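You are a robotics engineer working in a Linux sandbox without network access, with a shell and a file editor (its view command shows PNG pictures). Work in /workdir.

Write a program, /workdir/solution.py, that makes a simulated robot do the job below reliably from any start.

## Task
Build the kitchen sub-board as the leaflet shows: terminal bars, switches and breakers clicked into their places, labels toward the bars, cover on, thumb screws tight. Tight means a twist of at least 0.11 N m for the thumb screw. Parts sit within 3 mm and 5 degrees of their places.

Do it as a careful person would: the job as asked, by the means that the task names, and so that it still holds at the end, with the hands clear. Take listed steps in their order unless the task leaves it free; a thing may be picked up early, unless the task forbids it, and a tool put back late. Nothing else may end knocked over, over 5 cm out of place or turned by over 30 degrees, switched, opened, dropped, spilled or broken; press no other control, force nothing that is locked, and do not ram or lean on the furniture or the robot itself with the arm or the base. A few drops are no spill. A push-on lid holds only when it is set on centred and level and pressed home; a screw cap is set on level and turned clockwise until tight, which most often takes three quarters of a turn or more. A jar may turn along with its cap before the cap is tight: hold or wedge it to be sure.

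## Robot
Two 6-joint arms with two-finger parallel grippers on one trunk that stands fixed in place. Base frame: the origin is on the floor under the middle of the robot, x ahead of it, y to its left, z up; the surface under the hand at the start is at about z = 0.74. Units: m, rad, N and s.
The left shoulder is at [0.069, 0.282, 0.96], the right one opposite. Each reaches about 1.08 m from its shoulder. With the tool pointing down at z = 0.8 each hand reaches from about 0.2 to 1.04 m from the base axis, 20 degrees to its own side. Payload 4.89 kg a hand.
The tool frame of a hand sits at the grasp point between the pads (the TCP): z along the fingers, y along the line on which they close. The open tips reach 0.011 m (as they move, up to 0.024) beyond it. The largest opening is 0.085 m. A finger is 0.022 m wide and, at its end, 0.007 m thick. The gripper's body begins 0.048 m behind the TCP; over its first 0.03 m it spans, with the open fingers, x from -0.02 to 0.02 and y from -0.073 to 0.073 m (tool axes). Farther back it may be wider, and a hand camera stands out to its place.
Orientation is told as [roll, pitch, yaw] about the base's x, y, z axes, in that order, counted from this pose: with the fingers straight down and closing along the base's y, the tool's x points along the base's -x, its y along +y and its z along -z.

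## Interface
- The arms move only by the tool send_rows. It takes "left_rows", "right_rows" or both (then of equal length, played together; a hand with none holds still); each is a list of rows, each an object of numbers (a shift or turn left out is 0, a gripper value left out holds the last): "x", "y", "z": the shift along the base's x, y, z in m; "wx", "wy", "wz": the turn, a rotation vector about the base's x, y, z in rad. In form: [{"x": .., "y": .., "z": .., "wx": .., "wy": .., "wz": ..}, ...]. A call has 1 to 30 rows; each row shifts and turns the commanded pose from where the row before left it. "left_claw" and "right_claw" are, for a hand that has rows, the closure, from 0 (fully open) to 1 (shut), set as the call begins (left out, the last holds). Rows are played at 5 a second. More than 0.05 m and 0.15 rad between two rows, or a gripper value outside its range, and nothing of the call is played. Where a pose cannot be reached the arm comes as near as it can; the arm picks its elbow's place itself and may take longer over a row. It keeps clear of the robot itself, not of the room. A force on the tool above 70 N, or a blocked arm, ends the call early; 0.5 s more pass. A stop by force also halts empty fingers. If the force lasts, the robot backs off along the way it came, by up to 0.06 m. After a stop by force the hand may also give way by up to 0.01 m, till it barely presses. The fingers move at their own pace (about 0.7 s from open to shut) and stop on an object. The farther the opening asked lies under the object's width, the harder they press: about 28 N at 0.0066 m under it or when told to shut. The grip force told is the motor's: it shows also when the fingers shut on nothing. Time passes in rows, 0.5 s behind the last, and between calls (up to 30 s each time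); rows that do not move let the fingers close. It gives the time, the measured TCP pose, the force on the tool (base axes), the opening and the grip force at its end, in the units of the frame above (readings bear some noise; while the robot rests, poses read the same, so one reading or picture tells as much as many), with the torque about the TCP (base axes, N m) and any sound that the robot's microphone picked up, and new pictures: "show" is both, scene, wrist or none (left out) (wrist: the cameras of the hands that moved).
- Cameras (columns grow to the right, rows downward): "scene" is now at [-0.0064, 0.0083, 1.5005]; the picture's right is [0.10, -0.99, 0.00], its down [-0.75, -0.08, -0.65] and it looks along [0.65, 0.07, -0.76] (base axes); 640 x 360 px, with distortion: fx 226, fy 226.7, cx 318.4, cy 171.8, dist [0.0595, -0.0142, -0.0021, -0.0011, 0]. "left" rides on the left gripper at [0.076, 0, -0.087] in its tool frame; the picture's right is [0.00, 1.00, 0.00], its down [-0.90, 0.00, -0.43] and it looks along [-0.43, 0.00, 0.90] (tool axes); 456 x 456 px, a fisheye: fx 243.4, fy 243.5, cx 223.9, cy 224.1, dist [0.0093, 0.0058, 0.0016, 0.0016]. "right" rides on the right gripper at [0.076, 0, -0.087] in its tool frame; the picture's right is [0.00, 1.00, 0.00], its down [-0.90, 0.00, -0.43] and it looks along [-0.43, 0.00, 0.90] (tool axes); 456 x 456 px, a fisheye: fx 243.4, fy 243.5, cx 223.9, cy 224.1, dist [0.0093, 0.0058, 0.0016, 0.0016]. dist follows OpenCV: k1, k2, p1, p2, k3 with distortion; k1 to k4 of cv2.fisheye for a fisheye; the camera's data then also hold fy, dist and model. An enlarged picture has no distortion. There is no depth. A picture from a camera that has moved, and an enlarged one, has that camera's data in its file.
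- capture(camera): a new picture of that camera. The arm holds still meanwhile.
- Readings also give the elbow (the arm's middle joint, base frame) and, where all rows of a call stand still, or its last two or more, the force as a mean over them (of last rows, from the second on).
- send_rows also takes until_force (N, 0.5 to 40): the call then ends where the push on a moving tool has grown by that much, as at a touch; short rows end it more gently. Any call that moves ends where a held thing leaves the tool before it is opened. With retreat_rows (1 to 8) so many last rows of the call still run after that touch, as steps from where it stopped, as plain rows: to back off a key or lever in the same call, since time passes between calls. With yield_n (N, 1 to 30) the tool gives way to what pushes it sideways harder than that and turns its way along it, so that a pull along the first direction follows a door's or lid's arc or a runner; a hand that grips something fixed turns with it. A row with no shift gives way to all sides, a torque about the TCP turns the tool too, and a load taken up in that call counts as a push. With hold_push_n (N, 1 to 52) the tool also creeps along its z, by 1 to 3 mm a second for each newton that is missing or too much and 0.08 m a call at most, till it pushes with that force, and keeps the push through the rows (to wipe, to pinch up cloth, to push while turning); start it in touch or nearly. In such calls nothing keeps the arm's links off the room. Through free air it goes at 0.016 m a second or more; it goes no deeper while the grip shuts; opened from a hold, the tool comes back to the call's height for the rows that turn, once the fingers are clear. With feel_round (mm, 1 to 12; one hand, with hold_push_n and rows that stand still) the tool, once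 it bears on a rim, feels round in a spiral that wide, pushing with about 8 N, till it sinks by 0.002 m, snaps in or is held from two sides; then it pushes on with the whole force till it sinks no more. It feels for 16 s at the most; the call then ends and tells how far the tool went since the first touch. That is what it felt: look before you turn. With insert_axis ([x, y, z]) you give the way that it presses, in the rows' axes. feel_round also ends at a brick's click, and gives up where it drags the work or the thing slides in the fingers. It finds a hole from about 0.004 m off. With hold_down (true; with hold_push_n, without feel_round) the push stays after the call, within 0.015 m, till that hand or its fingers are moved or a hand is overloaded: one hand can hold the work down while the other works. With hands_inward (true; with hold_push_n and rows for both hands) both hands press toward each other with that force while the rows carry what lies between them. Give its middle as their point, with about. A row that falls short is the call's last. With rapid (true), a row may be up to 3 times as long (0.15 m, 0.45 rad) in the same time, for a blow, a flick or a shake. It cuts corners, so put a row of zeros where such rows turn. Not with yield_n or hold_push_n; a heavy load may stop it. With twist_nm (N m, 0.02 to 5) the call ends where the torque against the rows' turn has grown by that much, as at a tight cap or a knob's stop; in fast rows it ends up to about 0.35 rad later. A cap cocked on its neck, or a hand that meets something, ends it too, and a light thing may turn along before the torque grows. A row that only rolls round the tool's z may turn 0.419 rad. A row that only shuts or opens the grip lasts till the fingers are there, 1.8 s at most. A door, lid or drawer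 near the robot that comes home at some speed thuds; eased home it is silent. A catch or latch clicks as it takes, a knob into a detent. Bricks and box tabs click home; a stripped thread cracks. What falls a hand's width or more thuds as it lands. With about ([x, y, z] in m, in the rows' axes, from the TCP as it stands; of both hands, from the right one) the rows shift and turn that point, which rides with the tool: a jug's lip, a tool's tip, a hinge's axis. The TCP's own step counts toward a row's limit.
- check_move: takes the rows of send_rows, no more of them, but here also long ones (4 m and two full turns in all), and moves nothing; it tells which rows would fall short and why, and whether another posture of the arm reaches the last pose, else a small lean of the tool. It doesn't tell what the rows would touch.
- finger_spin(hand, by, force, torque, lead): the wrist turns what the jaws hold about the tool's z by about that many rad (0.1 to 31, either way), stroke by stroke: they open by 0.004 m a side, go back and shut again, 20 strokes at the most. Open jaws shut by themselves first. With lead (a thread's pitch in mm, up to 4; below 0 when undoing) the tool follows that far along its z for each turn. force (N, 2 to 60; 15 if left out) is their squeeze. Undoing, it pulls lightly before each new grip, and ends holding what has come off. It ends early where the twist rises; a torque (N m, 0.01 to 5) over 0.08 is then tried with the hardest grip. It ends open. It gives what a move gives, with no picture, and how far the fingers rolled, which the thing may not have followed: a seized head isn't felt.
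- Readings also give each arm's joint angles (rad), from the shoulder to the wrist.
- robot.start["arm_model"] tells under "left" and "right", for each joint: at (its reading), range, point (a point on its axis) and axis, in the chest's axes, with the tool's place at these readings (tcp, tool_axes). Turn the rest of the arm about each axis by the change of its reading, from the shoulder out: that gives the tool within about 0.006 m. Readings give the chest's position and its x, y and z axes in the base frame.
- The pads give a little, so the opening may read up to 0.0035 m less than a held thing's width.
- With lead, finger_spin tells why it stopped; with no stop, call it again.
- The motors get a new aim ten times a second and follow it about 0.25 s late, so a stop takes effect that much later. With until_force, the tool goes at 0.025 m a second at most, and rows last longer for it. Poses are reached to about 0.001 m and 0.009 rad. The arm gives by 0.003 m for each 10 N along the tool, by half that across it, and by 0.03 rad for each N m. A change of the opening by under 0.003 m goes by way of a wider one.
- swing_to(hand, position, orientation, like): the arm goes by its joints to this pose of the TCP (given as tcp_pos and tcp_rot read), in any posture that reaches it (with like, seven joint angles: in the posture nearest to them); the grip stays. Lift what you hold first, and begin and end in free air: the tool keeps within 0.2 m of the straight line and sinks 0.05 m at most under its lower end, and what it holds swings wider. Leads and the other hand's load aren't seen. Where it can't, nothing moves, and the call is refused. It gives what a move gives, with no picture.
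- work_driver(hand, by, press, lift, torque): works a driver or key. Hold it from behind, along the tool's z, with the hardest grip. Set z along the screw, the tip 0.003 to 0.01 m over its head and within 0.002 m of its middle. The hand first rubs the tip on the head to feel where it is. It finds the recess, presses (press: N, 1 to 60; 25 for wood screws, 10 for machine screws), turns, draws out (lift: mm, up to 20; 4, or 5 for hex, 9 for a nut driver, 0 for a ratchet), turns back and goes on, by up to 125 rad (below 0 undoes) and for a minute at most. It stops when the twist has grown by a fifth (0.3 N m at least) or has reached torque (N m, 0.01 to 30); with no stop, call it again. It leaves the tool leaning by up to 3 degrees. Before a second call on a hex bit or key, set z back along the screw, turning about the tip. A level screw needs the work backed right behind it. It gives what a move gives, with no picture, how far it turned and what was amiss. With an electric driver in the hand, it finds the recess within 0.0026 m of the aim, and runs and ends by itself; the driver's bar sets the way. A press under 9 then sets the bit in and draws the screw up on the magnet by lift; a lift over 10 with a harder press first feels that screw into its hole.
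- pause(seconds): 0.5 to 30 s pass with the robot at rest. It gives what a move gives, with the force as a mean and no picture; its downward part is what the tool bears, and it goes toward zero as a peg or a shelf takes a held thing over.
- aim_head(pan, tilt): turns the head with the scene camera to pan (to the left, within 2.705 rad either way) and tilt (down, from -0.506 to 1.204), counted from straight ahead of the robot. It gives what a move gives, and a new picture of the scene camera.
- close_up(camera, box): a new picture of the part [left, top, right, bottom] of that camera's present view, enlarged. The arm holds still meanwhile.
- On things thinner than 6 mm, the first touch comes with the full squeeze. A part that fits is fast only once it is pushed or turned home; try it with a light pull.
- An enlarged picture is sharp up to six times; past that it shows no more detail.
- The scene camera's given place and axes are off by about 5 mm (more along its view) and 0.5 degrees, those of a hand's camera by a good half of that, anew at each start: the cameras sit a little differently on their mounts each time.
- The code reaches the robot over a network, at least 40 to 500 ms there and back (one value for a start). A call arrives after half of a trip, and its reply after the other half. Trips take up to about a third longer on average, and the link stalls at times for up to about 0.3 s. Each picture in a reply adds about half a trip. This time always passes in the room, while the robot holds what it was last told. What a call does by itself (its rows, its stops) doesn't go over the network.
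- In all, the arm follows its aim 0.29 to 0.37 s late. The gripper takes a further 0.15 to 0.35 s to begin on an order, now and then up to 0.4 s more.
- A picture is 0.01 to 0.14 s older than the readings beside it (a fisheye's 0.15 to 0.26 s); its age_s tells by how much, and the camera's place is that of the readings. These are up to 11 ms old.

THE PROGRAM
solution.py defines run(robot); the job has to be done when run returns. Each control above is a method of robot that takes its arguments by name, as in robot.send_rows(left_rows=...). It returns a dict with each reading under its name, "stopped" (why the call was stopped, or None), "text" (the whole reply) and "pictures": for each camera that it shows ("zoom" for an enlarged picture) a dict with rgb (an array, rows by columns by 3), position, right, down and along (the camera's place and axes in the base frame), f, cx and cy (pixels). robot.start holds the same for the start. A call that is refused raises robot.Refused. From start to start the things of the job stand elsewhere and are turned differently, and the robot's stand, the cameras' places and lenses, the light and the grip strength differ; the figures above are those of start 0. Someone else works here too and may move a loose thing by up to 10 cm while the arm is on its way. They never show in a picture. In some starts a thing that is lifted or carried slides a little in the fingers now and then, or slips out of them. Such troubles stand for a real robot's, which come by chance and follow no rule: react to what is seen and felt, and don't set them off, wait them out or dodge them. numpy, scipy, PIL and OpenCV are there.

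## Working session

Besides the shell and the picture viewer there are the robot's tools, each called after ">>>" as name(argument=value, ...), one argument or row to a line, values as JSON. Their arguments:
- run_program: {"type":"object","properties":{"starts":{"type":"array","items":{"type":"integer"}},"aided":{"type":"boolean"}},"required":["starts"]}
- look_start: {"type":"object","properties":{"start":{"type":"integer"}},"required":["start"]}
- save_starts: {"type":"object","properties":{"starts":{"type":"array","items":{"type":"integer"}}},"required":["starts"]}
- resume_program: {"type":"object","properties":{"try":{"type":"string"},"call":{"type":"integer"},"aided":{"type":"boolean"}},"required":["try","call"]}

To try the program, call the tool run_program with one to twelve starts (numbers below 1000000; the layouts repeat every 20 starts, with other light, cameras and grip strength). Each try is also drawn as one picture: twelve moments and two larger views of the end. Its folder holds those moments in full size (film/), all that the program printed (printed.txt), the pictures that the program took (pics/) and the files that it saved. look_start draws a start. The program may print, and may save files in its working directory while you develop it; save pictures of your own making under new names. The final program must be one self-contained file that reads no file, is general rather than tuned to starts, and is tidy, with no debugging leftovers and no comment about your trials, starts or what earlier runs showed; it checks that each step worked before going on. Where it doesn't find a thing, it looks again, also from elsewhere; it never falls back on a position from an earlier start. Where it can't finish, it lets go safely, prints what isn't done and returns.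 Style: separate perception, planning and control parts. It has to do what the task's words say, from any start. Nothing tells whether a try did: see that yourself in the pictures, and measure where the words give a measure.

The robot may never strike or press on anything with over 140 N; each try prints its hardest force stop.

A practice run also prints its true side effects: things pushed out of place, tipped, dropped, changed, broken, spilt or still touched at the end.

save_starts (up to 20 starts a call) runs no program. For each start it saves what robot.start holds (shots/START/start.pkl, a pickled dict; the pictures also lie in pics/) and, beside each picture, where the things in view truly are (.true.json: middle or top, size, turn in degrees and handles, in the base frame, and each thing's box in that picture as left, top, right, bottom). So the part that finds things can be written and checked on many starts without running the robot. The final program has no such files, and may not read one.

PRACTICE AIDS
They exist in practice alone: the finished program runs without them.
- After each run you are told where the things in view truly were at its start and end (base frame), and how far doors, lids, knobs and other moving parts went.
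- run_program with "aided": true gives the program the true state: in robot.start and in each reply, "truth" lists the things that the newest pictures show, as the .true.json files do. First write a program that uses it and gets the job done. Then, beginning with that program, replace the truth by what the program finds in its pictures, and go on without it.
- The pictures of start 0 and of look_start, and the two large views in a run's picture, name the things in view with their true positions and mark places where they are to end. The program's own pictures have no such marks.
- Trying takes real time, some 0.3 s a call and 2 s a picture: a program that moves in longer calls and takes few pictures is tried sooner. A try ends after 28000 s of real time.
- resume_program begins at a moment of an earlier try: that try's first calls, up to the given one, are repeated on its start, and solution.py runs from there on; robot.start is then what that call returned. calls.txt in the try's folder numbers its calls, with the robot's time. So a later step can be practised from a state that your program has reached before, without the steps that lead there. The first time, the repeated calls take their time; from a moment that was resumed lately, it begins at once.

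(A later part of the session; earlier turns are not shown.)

```bash
cd /workdir && cut -c1-200 runs/014_start205/log.txt | sed -n 140,330p
```

```text
167   480   see back box v55 e0.76 c0.61 s0.9 [497.7 -1.4 774.3] y107.4 t0.2 | true d[0.7 -0.4 -0.7] y107 t0
169   489     r 19 {'until_force': 4} [507.7 13.1 842.5] F [-1 -0 -1] Tz -0.01 w44.9 g21  
170   489   see hob break v56 e0.57 c0.42 s0.9 [508.1 11.2 810.8] y107.5 t0.7 | true d[0.1 -0.8 -2.2] y108 t0
170   489   held True [0.4 0.1 -0.1] [-0 6 2]
171   489   see back box v57 e0.67 c0.62 s0.8 [497.5 -1.7 774.4] y107.3 t0.4 | true d[0.5 -0.7 -0.6] y107 t0
172   494     r 2 {'until_force': 4} [507.9 12.3 843.1] F [-0 0 -2] Tz 0.02 w44.9 g20 2: F changed by as much as was asked; th 
173   496     r 7 {'until_force': 22.0} [507.8 12.6 830.8] F [-7 -0 20] Tz -0.01 w44.9 g21  snap
174   498     r 6 {'until_force': 5} [507.7 12.8 830.8] F [-4 -2 10] Tz -0.05 w44.9 g21  
175   500     r 2 {'until_force': 8} [507.7 12.7 830.8] F [-1 0 -2] Tz -0.01 w44.9 g21 2: F changed by as much as was asked; th 
175   500   push False [-0.8 1.1 -2.1 -6.9 -1.1 1.2]
176   501     r 3 {'until_force': 4} [507.7 12.7 831.0] F [-0 -0 0] Tz -0.04 w44.9 g21 2: F changed by as much as was asked; th 
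178   503   see hob break v58 e0.45 c0.33 s0.8 [507.9 11.1 800.3] y107.6 t0.6 | true d[-0.1 0.1 -2.7] y108 t1
178   503   held False [0.0 0.0 0.0] [0 -0 -0]
178   503 !! check_load it does not sit in the fingers as it should
178   503   RECOVER
178   503   SET_DOWN
179   506     r 6 {} [508.4 11.1 933.7] F [-0 -0 -2] Tz 0.00 w44.9 g21  pop
180   506   see hob break v59 e0.95 c0.68 s0.9 [508.6 9.4 896.8] y107.5 t1.0 | true d[0.6 -0.6 -2.2] y107 t1
180   506   held True [-0.0 -0.0 4.8] [-1 -3 -1]
182   516     r 7 {'until_force': 3} [522.3 218.4 816.6] F [-0 -0 0] Tz 0.00 w44.9 g21 6: F changed by as much as was asked; th 
183   517     r 2 {'right_claw': 0.41} [522.3 218.4 816.6] F [0 0 -1] Tz 0.01 w50.2 g0  
188   534     l 2 {'left_claw': 0.0} [580.8 217.7 1087.7] F [1 -0 0] Tz 0.01 w85.3 g0  
198   556     r 2 {'right_claw': 0.0} [581.7 -120.0 1088.2] F [-0 -0 1] Tz 0.00 w85.1 g0  
205   569   see back box v** e0.71 c0.67 s1.0 [497.5 -2.9 774.9] y107.5 t0.0 | true d[0.5 -0.9 -0.1] y107 t0
205   569   see hob break v**** e0.74 c0.60 s1.0 [521.3 216.8 779.5] y29.6 t2.2 | true d[0.3 -1.2 1.5] y30 t0
205   569   see oven brea v***** e0.80 c0.68 s1.0 [736.5 -250.0 784.8] y-92.0 t0.1 | true d[0.5 -1.0 -2.2] y-92 t0
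205   569   see socket br v**** e0.81 c0.69 s1.0 [592.7 -369.5 785.4] y-92.0 t0.4 | true d[0.7 -0.5 -1.6] y-92 t0
205   569   see light bre v**** e0.86 c0.71 s1.0 [734.6 -311.9 785.1] y-91.9 t0.2 | true d[0.6 -0.9 -1.9] y-92 t0
205   569   see cover v**** e0.80 c0.79 s1.0 [588.3 402.9 776.9] y-109.1 t0.3 | true d[0.3 -0.1 0.9] y-109 t0
205   569   see first thu v***** e0.74 c0.78 s1.0 [613.7 180.2 753.8] y17.7 t1.6 | true d[0.7 -0.8 -0.2] y143 t0
205   569   see second th v****** e0.74 c0.64 s1.0 [859.5 334.5 753.3] y13.5 t4.3 | true d[0.5 -0.5 -0.7] y56 t0
205   569   plan left seat w45/59 tcp [0 0 69] z [0.00 0.00 -1.00] lean 0.04/0.00 roll 0.7/2.4 0s
208   585     l 2 {'left_claw': 0.31} [522.9 214.9 875.8] F [0 -0 -0] Tz 0.03 w59.2 g0  
209   585   see hob break v68 e0.75 c0.75 s1.0 [520.5 217.0 778.1] y29.7 t1.3 | true d[-0.5 -1.0 0.1] y30 t0
211   587   see hob break v69 e0.95 c0.80 s1.0 [520.8 217.2 776.4] y29.8 t0.9 | true d[-0.2 -0.8 -1.6] y30 t0
212   589     l 2 {'until_force': 4} [520.2 216.6 838.8] F [0 0 -0] Tz -0.01 w59.2 g0  
213   592     l 7 {'until_force': 4} [520.4 216.7 807.1] F [-0 -0 -0] Tz -0.02 w59.2 g0  
214   594     l 3 {'left_claw': 1.0} [520.5 216.6 807.4] F [-0 1 3] Tz 0.03 w44.9 g21  
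215   596     l 6 {'until_force': 8} [520.4 217.4 831.9] F [0 -0 -2] Tz 0.01 w44.9 g21  
217   602   see hob break v70 e0.87 c0.75 s0.8 [508.1 10.7 900.5] y107.4 t0.7 | true d[0.1 -0.3 -1.5] y107 t0
217   602   held True [-0.2 -0.7 0.1] [2 -5 0]
218   602   see back box v71 e0.68 c0.64 s0.9 [497.2 -2.7 775.2] y107.2 t0.3 | true d[0.2 -0.7 0.2] y107 t0
220   612     l 18 {'until_force': 4} [506.3 11.0 842.5] F [0 0 -1] Tz 0.01 w44.9 g20  
221   612   see hob break v72 e0.52 c0.41 s0.8 [506.0 11.4 811.5] y107.4 t0.8 | true d[-0.0 -0.6 -1.5] y107 t0
221   612   held True [-0.4 0.0 -0.1] [-0 -7 0]
222   612   see back box v73 e0.56 c0.66 s0.8 [497.1 -3.2 775.1] y107.0 t0.4 | true d[0.1 -1.2 0.1] y107 t0
223   617     l 2 {'until_force': 4} [506.7 11.2 842.0] F [-0 1 -1] Tz 0.01 w44.9 g21 2: F changed by as much as was asked; th 
224   619     l 7 {'until_force': 22.0} [507.3 11.4 834.9] F [1 3 -2] Tz 0.16 w44.9 g20 7: F changed by as much as was asked; th 
225   621     l 6 {'until_force': 5} [507.4 11.4 835.2] F [1 1 0] Tz 0.28 w44.9 g21 5: F changed by as much as was asked; th 
225   621   push True [-0.2 2.6 2.6 2.9 -3.4 5.8]
226   622     l 2 {'left_claw': 0.41} [507.6 11.0 834.8] F [-0 -0 1] Tz -0.02 w50.5 g0  
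228   626     l 2 {'left_claw': 0.29} [506.9 10.0 875.8] F [1 -0 0] Tz 0.02 w60.4 g0  
229   626   see back box v74 e0.67 c0.65 s0.8 [496.9 -3.3 775.5] y107.2 t0.3 | true d[-0.1 -1.3 0.5] y107 t0
229   626   see hob break v74 e0.79 c0.71 s0.6 [506.9 11.5 804.4] y107.2 t1.0 | true d[-0.1 -0.5 -1.6] y107 t1
229   626   JOIN hob breaker [2.6 0.0 2.3 2.4 -5.2 -0.3]
229   626 == fitting the oven breaker
229   626   plan right seat w45/59 tcp [0 0 69] z [0.00 0.00 -1.00] lean 0.00/0.01 roll -1.7/1.3 2s
232   645     r 2 {'right_claw': 0.31} [735.5 -250.1 873.1] F [0 -0 -0] Tz 0.01 w59.2 g0  
233   645   see oven brea v75 e0.92 c0.65 s1.0 [736.6 -249.8 784.4] y-91.7 t0.2 | true d[0.6 -0.8 -2.6] y-92 t0
235   647   see oven brea v76 e0.96 c0.70 s1.0 [736.7 -249.7 784.2] y-91.7 t0.1 | true d[0.7 -0.7 -2.8] y-92 t0
236   649     r 2 {'until_force': 4} [736.5 -250.5 846.9] F [0 0 -0] Tz -0.01 w59.2 g0  
237   652     r 7 {'until_force': 4} [735.9 -250.0 813.7] F [0 0 0] Tz 0.04 w59.2 g0  
238   654     r 3 {'right_claw': 1.0} [735.7 -250.0 814.7] F [-1 0 3] Tz -0.02 w44.7 g20  
239   656     r 6 {'until_force': 8} [736.5 -250.5 839.8] F [1 0 -1] Tz 0.01 w44.7 g20  
243   671   see oven brea v77 e0.95 c0.61 s0.8 [502.4 24.4 900.8] y107.3 t0.9 | true d[0.4 0.4 -3.2] y107 t1
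243   671   held True [-0.4 0.0 0.1] [4 -2 2]
244   671   see back box v78 e0.70 c0.59 s0.9 [497.6 -2.5 774.7] y107.5 t0.3 | true d[0.6 -0.5 -0.3] y107 t0
246   681     r 19 {'until_force': 4} [501.5 29.2 857.2] F [1 1 -1] Tz 0.00 w44.7 g21 18: F changed by as much as was asked; t 
248   683   see oven brea v79 e0.79 c0.53 s0.8 [502.0 28.1 832.3] y107.2 t1.0 | true d[-0.0 0.1 -2.7] y107 t0
248   683   held True [0.5 -0.1 0.2] [2 11 0]
249   683   see back box v80 e0.61 c0.62 s0.7 [497.5 -3.1 775.0] y107.3 t0.3 | true d[0.5 -1.1 0.0] y107 t0
250   688     r 5 {'until_force': 4} [502.6 29.3 856.1] F [1 0 -0] Tz 0.01 w44.7 g20 4: F changed by as much as was asked; th 
252   690   see oven brea v81 e0.78 c0.51 s0.8 [502.2 27.7 831.2] y107.3 t1.1 | true d[0.2 -0.3 -2.8] y107 t1
252   690   held True [0.1 -0.0 0.1] [1 2 0]
253   690   see back box v82 e0.62 c0.59 s0.7 [497.4 -3.0 775.0] y107.3 t0.3 | true d[0.4 -1.0 0.0] y107 t0
254   695     r 4 {'until_force': 4} [502.6 28.8 854.9] F [-0 0 -1] Tz 0.01 w44.7 g21 3: F changed by as much as was asked; th 
256   697   see oven brea v83 e0.78 c0.49 s0.8 [502.9 29.1 830.8] y107.4 t1.5 | true d[-0.1 0.1 -2.2] y107 t1
256   697   held True [-0.8 0.0 -0.4] [-1 -19 -0]
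257   697   see back box v84 e0.65 c0.61 s0.7 [497.7 -3.0 774.6] y107.2 t0.0 | true d[0.7 -1.0 -0.4] y107 t0
258   702     r 4 {'until_force': 4} [502.1 29.1 841.2] F [-0 0 -1] Tz -0.03 w44.7 g21  
259   702   see oven brea v85 e0.51 c0.47 s0.7 [498.6 39.8 812.8] y108.0 t20.2 | true d[-3.4 11.8 -0.2] y107 t0
259   702   held True [-25.4 -0.1 -4.7] [3 -349 -11]
260   702   see back box v86 e0.59 c0.61 s0.7 [497.3 -3.0 774.4] y107.3 t0.0 | true d[0.3 -1.0 -0.6] y107 t0
261   708     r 9 {'until_force': 4} [501.0 31.3 841.4] F [0 -1 -1] Tz 0.03 w44.7 g21 4: F changed by as much as was asked; th 
263   710   see oven brea v87 e0.47 c0.48 s0.7 [499.3 36.4 816.7] y107.5 t15.8 | true d[-2.7 7.4 -3.3] y107 t2
263   710   held True [4.6 0.1 3.0] [-0 27 2]
264   710   see back box v88 e0.63 c0.64 s0.8 [497.4 -3.2 774.6] y107.3 t0.2 | true d[0.4 -1.2 -0.4] y107 t0
265   715     r 7 {'until_force': 4} [500.8 31.4 847.7] F [1 -0 -1] Tz -0.01 w44.7 g20 3: F changed by as much as was asked; th 
267   717   see oven brea v89 e0.61 c0.47 s0.8 [501.5 29.1 824.6] y107.2 t3.2 | true d[0.5 1.1 -1.4] y107 t4
267   717   held True [15.3 0.1 0.3] [-6 200 7]
268   717   see back box v90 e0.64 c0.62 s0.8 [497.5 -2.8 774.7] y107.2 t0.1 | true d[0.5 -0.8 -0.3] y107 t0
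269   723     r 3 {'until_force': 4} [501.2 33.9 841.0] F [-1 2 -0] Tz 0.01 w44.7 g20 3: F changed by as much as was asked; th 
271   724   see oven brea v91 e0.56 c0.47 s0.8 [501.1 33.4 816.2] y107.0 t2.0 | true d[-0.9 3.4 -2.8] y107 t6
271   724   held True [-3.7 0.3 0.4] [-5 -14 2]
272   724   see back box v92 e0.62 c0.65 s0.8 [497.0 -3.0 774.3] y107.2 t0.5 | true d[-0.0 -1.0 -0.7] y107 t0
272   724 !! insert it does not go into its seat
272   724   RECOVER
272   724   SET_DOWN
274   730   see oven brea v93 e0.94 c0.59 s0.8 [502.3 27.2 899.7] y107.1 t6.3 | true d[0.3 -0.8 -3.3] y107 t6
274   730   held True [8.7 -0.3 1.3] [7 124 0]
276   741     r 7 {'until_force': 3} [520.6 216.6 806.2] F [0 -1 -0] Tz 0.00 w44.7 g20 7: F changed by as much as was asked; th 
277   742     r 2 {'right_claw': 0.41} [520.6 216.6 806.2] F [-0 0 1] Tz 0.04 w50.4 g0  
282   758     l 2 {'left_claw': 0.0} [579.1 218.3 1087.2] F [0 -0 1] Tz -0.01 w85.2 g0  
292   781     r 2 {'right_claw': 0.0} [579.6 -119.3 1088.0] F [0 0 0] Tz 0.00 w85.1 g0  
299   792   see back box v** e0.68 c0.62 s1.0 [497.6 -3.4 775.4] y107.5 t0.1 | true d[0.6 -1.4 0.4] y107 t0
299   792   see oven brea v**** e0.67 c0.59 s1.0 [519.8 215.0 777.0] y29.8 t1.7 | true d[0.8 -1.0 -1.0] y30 t0
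299   792   see socket br v**** e0.86 c0.68 s1.0 [592.7 -369.5 785.6] y-91.9 t0.3 | true d[0.7 -0.5 -1.4] y-92 t0
299   792   see light bre v**** e0.86 c0.68 s1.0 [734.7 -312.0 785.6] y-91.8 t0.4 | true d[0.7 -1.0 -1.4] y-92 t0
299   792   see cover v**** e0.76 c0.79 s1.0 [588.3 402.8 777.2] y-109.0 t0.1 | true d[0.3 -0.2 1.2] y-109 t0
299   792   see first thu v***** e0.73 c0.78 s1.0 [613.7 180.2 753.3] y17.7 t1.6 | true d[0.7 -0.8 -0.7] y143 t0
299   792   see second th v****** e0.72 c0.65 s1.0 [859.4 334.2 753.2] y13.4 t4.1 | true d[0.4 -0.8 -0.8] y56 t0
299   792   plan left seat w45/59 tcp [0 0 69] z [0.00 0.00 -1.00] lean 0.03/0.00 roll 0.7/2.4 0s
302   809     l 2 {'left_claw': 0.31} [520.1 214.2 875.0] F [0 1 -0] Tz 0.01 w59.2 g0  
303   809   see oven brea v102 e0.93 c0.73 s1.0 [519.3 215.6 776.4] y29.9 t1.4 | true d[0.3 -0.4 -1.6] y30 t0
305   812   see oven brea v103 e0.97 c0.71 s1.0 [519.5 215.7 776.2] y30.0 t1.4 | true d[0.5 -0.3 -1.8] y30 t0
306   814     l 2 {'until_force': 4} [519.1 216.0 838.8] F [0 -0 1] Tz 0.02 w59.2 g0  
307   816     l 7 {'until_force': 4} [518.6 216.0 807.4] F [0 -0 -0] Tz 0.00 w59.2 g0  
308   818     l 3 {'left_claw': 1.0} [518.5 216.0 807.4] F [0 -0 -0] Tz 0.01 w45.0 g20  
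309   820     l 6 {'until_force': 8} [519.2 216.1 831.3] F [0 -1 -0] Tz -0.03 w45.0 g21  
311   826   see oven brea v104 e0.91 c0.65 s0.8 [503.1 25.9 901.6] y107.3 t1.6 | true d[0.1 -0.1 -2.4] y107 t0
311   826   held True [-0.1 -0.8 0.1] [2 -2 1]
312   826   see back box v105 e0.66 c0.61 s0.9 [496.9 -2.7 775.5] y107.2 t0.3 | true d[-0.1 -0.7 0.5] y107 t0
314   836     l 18 {'until_force': 4} [501.9 29.1 842.1] F [0 0 -2] Tz -0.02 w45.0 g20  
315   836   see oven brea v106 e0.59 c0.39 s0.8 [501.4 29.6 811.6] y107.4 t2.0 | true d[-0.6 -0.4 -1.4] y107 t0
315   836   held True [-0.8 0.0 -0.2] [-0 -14 -3]
316   836   see back box v107 e0.55 c0.64 s0.7 [497.2 -3.1 775.1] y107.1 t0.1 | true d[0.2 -1.1 0.1] y107 t0
317   840     l 2 {'until_force': 4} [501.7 28.3 842.2] F [0 1 0] Tz 0.05 w45.0 g21 2: F changed by as much as was asked; th 
318   842     l 7 {'until_force': 22.0} [501.5 28.1 833.2] F [1 5 -2] Tz 0.19 w45.0 g20 7: F changed by as much as was asked; th 
319   844     l 6 {'until_force': 5} [501.5 28.2 833.2] F [1 0 -2] Tz 0.13 w45.0 g20 4: F changed by as much as was asked; th 
319   844   push True [-0.6 2.0 0.5 3.0 -3.2 10.7]
320   846     l 2 {'left_claw': 0.41} [500.7 27.8 833.0] F [-3 2 -1] Tz 0.06 w50.0 g0  
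322   849     l 2 {'left_claw': 0.29} [500.7 27.2 874.1] F [0 -0 -0] Tz -0.02 w60.2 g0  
323   849   see back box v108 e0.60 c0.67 s0.7 [497.3 -3.2 775.9] y107.0 t0.3 | true d[0.3 -1.2 0.9] y107 t0
323   849   see oven brea v108 e0.80 c0.67 s0.6 [501.7 28.6 802.3] y107.6 t1.9 | true d[-0.3 -0.4 -1.7] y107 t1
323   849   JOIN oven breaker [2.1 0.3 -0.2 -6.4 3.6 11.1]
323   849 == fitting the socket breaker
323   849   plan right seat w45/59 tcp [0 0 69] z [0.00 0.00 -1.00] lean 0.00/0.01 roll -1.4/1.3 1s
326   866     r 2 {'right_claw': 0.31} [593.6 -370.4 874.6] F [-0 -0 0] Tz 0.02 w59.0 g0  
327   866   see socket br v109 e0.95 c0.78 s1.0 [592.8 -368.9 784.2] y-91.6 t0.1 | true d[0.8 0.1 -2.8] y-92 t0
329   868   see socket br v110 e0.98 c0.78 s1.0 [592.7 -369.2 783.9] y-91.8 t0.1 | true d[0.7 -0.2 -3.1] y-92 t0
330   870     r 2 {'until_force': 4} [593.3 -368.9 846.8] F [-0 1 1] Tz -0.01 w59.0 g0  
331   872     r 7 {'until_force': 4} [592.5 -368.3 814.5] F [0 1 1] Tz -0.01 w59.0 g0  
332   875     r 3 {'right_claw': 1.0} [592.6 -368.3 814.9] F [1 0 3] Tz 0.00 w45.1 g21  
333   877     r 6 {'until_force': 8} [592.3 -368.5 839.5] F [0 0 -1] Tz 0.00 w45.1 g21  
337   891   see socket br v111 e0.92 c0.66 s0.9 [496.2 45.0 883.4] y107.1 t0.0 | true d[0.2 0.0 -2.6] y107 t0
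337   891   held True [0.4 -0.1 17.7] [5 1 1]
338   891   see back box v112 e0.62 c0.66 s0.9 [497.7 -3.0 774.7] y107.3 t0.3 | true d[0.7 -1.0 -0.3] y107 t0
340   896   see socket br v113 e0.96 c0.69 s0.9 [496.9 44.5 902.2] y107.5 t0.0 | true d[-0.1 -0.5 -2.8] y107 t0
340   896   held True [0.1 0.0 0.2] [-1 3 1]
341   896   see back box v114 e0.60 c0.68 s1.0 [497.6 -3.1 775.1] y107.4 t0.3 | true d[0.6 -1.1 0.1] y107 t0
343   905     r 18 {'until_force': 4} [496.3 46.6 860.1] F [1 0 -2] Tz 0.00 w45.1 g21  
344   905   see socket br v115 e0.62 c0.46 s0.9 [496.5 46.5 811.2] y107.4 t0.0 | true d[0.5 -0.5 -2.8] y107 t0
344   905   held True [0.8 0.0 0.1] [-1 17 1]
345   905   see back box v116 e0.56 c0.61 s0.7 [497.5 -3.2 774.5] y107.2 t0.0 | true d[0.5 -1.2 -0.5] y107 t0
346   910     r 2 {'until_force': 4} [497.9 43.6 860.1] F [0 -0 -1] Tz -0.01 w45.1 g21  
347   912     r 7 {'until_force': 22.0} [497.9 44.7 852.7] F [-0 2 0] Tz -0.01 w45.1 g21 7: F changed by as much as was asked; th snap
348   914     r 6 {'until_force': 5} [497.3 43.5 856.9] F [-0 -0 -2] Tz 0.00 w45.1 g20  
349   916     r 1 {'until_force': 8} [496.2 43.1 859.4] F [-0 0 -2] Tz -0.03 w45.1 g21  
349   916   push False [-2.2 0.4 9.3 1.0 3.0 2.0]
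350   917     r 1 {'until_force': 4} [497.4 43.6 859.2] F [0 -1 0] Tz -0.02 w45.1 g20  
351   917   see socket br v117 e0.59 c0.42 s0.9 [497.1 44.3 809.8] y107.4 t0.0 | true d[0.1 0.3 -3.2] y107 t1
351   917   held True [-0.0 -0.1 0.0] [1 1 -1]
352   917   see back box v118 e0.61 c0.64 s0.7 [497.4 -3.3 774.4] y107.1 t0.5 | true d[0.4 -1.3 -0.6] y107 t0
353   921     r 2 {'until_force': 4} [498.5 42.0 860.0] F [0 3 0] Tz -0.02 w45.1 g21  
354   924     r 7 {'until_force': 24.2} [498.9 43.0 853.4] F [-1 1 2] Tz 0.02 w45.1 g20 7: F changed by as much as was asked; th 
355   925     r 2 {'until_force': 8} [498.5 42.0 860.2] F [-1 1 -2] Tz 0.03 w45.1 g21  
355   925   push False [-0.4 -0.1 9.9 2.9 -0.7 0.3]
356   926     r 1 {'until_force': 4} [499.1 43.0 860.0] F [-1 -0 -2] Tz 0.00 w45.1 g21  
357   926   see socket br v119 e0.60 c0.43 s0.9 [498.3 43.7 810.5] y107.2 t0.0 | true d[0.3 -0.3 -3.5] y107 t2
357   926   held True [0.1 0.2 0.0] [-3 2 -1]
358   926   see back box v120 e0.59 c0.62 s0.7 [497.5 -3.6 774.6] y107.2 t0.3 | true d[0.5 -1.6 -0.4] y107 t0
359   931     r 2 {'until_force': 4} [498.4 41.8 859.4] F [-1 2 -1] Tz 0.02 w45.1 g21  
360   934     r 8 {'until_force': 26.4} [498.1 42.5 852.1] F [-4 1 1] Tz 0.01 w45.1 g21 8: F changed by as much as was asked; th 
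361   936     r 6 {'until_force': 5} [498.1 42.1 852.3] F [-2 -0 -0] Tz -0.09 w44.8 g21 5: F changed by as much as was asked; th 
361   936   push True [-0.5 0.3 1.8 2.6 2.4 -1.0]
362   938     r 2 {'right_claw': 0.41} [499.1 41.7 852.2] F [0 -0 -0] Tz 0.03 w49.6 g0  
364   941     r 2 {'right_claw': 0.29} [498.7 39.6 874.0] F [-0 0 -0] Tz 0.00 w60.2 g0  
365   941   see back box v121 e0.63 c0.64 s0.7 [497.4 -3.3 774.5] y107.2 t0.1 | true d[0.4 -1.3 -0.5] y107 t0
365   941   see socket br v121 e0.77 c0.68 s0.6 [497.6 43.2 803.3] y107.2 t0.0 | true d[-0.4 0.2 -2.7] y107 t2
365   941   JOIN socket breaker [0.0 0.0 2.2 -1.5 -15.7 0.6]
365   941 == fitting the light breaker
365   941   plan right seat w45/59 tcp [0 0 69] z [0.00 0.00 -1.00] lean 0.01/0.00 roll -1.6/1.2 2s
369   961   see light bre v122 e0.93 c0.68 s1.0 [734.9 -311.7 784.6] y-91.7 t0.2 | true d[0.9 -0.7 -2.4] y-92 t0
371   963   see light bre v123 e0.96 c0.68 s1.0 [734.7 -311.7 784.2] y-91.7 t0.1 | true d[0.7 -0.7 -2.8] y-92 t0
372   965     r 2 {'until_force': 4} [734.6 -311.4 847.4] F [0 -0 0] Tz 0.02 w60.2 g0  
373   968     r 7 {'until_force': 4} [735.4 -310.2 815.2] F [1 0 0] Tz -0.01 w60.2 g0  
374   970     r 3 {'right_claw': 1.0} [735.5 -310.2 815.4] F [-0 -0 4] Tz 0.00 w44.7 g21  
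375   972     r 6 {'until_force': 8} [735.4 -310.3 839.6] F [0 1 -1] Tz -0.03 w44.7 g22  
379   987   see light bre v124 e0.92 c0.60 s0.8 [491.2 60.9 901.6] y107.2 t0.0 | true d[0.2 -0.1 -2.4] y107 t0
379   987   held True [-0.2 0.2 -0.2] [-0 -3 -0]
380   987   see back box v125 e0.64 c0.63 s0.9 [497.9 -3.3 774.8] y107.3 t0.3 | true d[0.9 -1.3 -0.2] y107 t0
```

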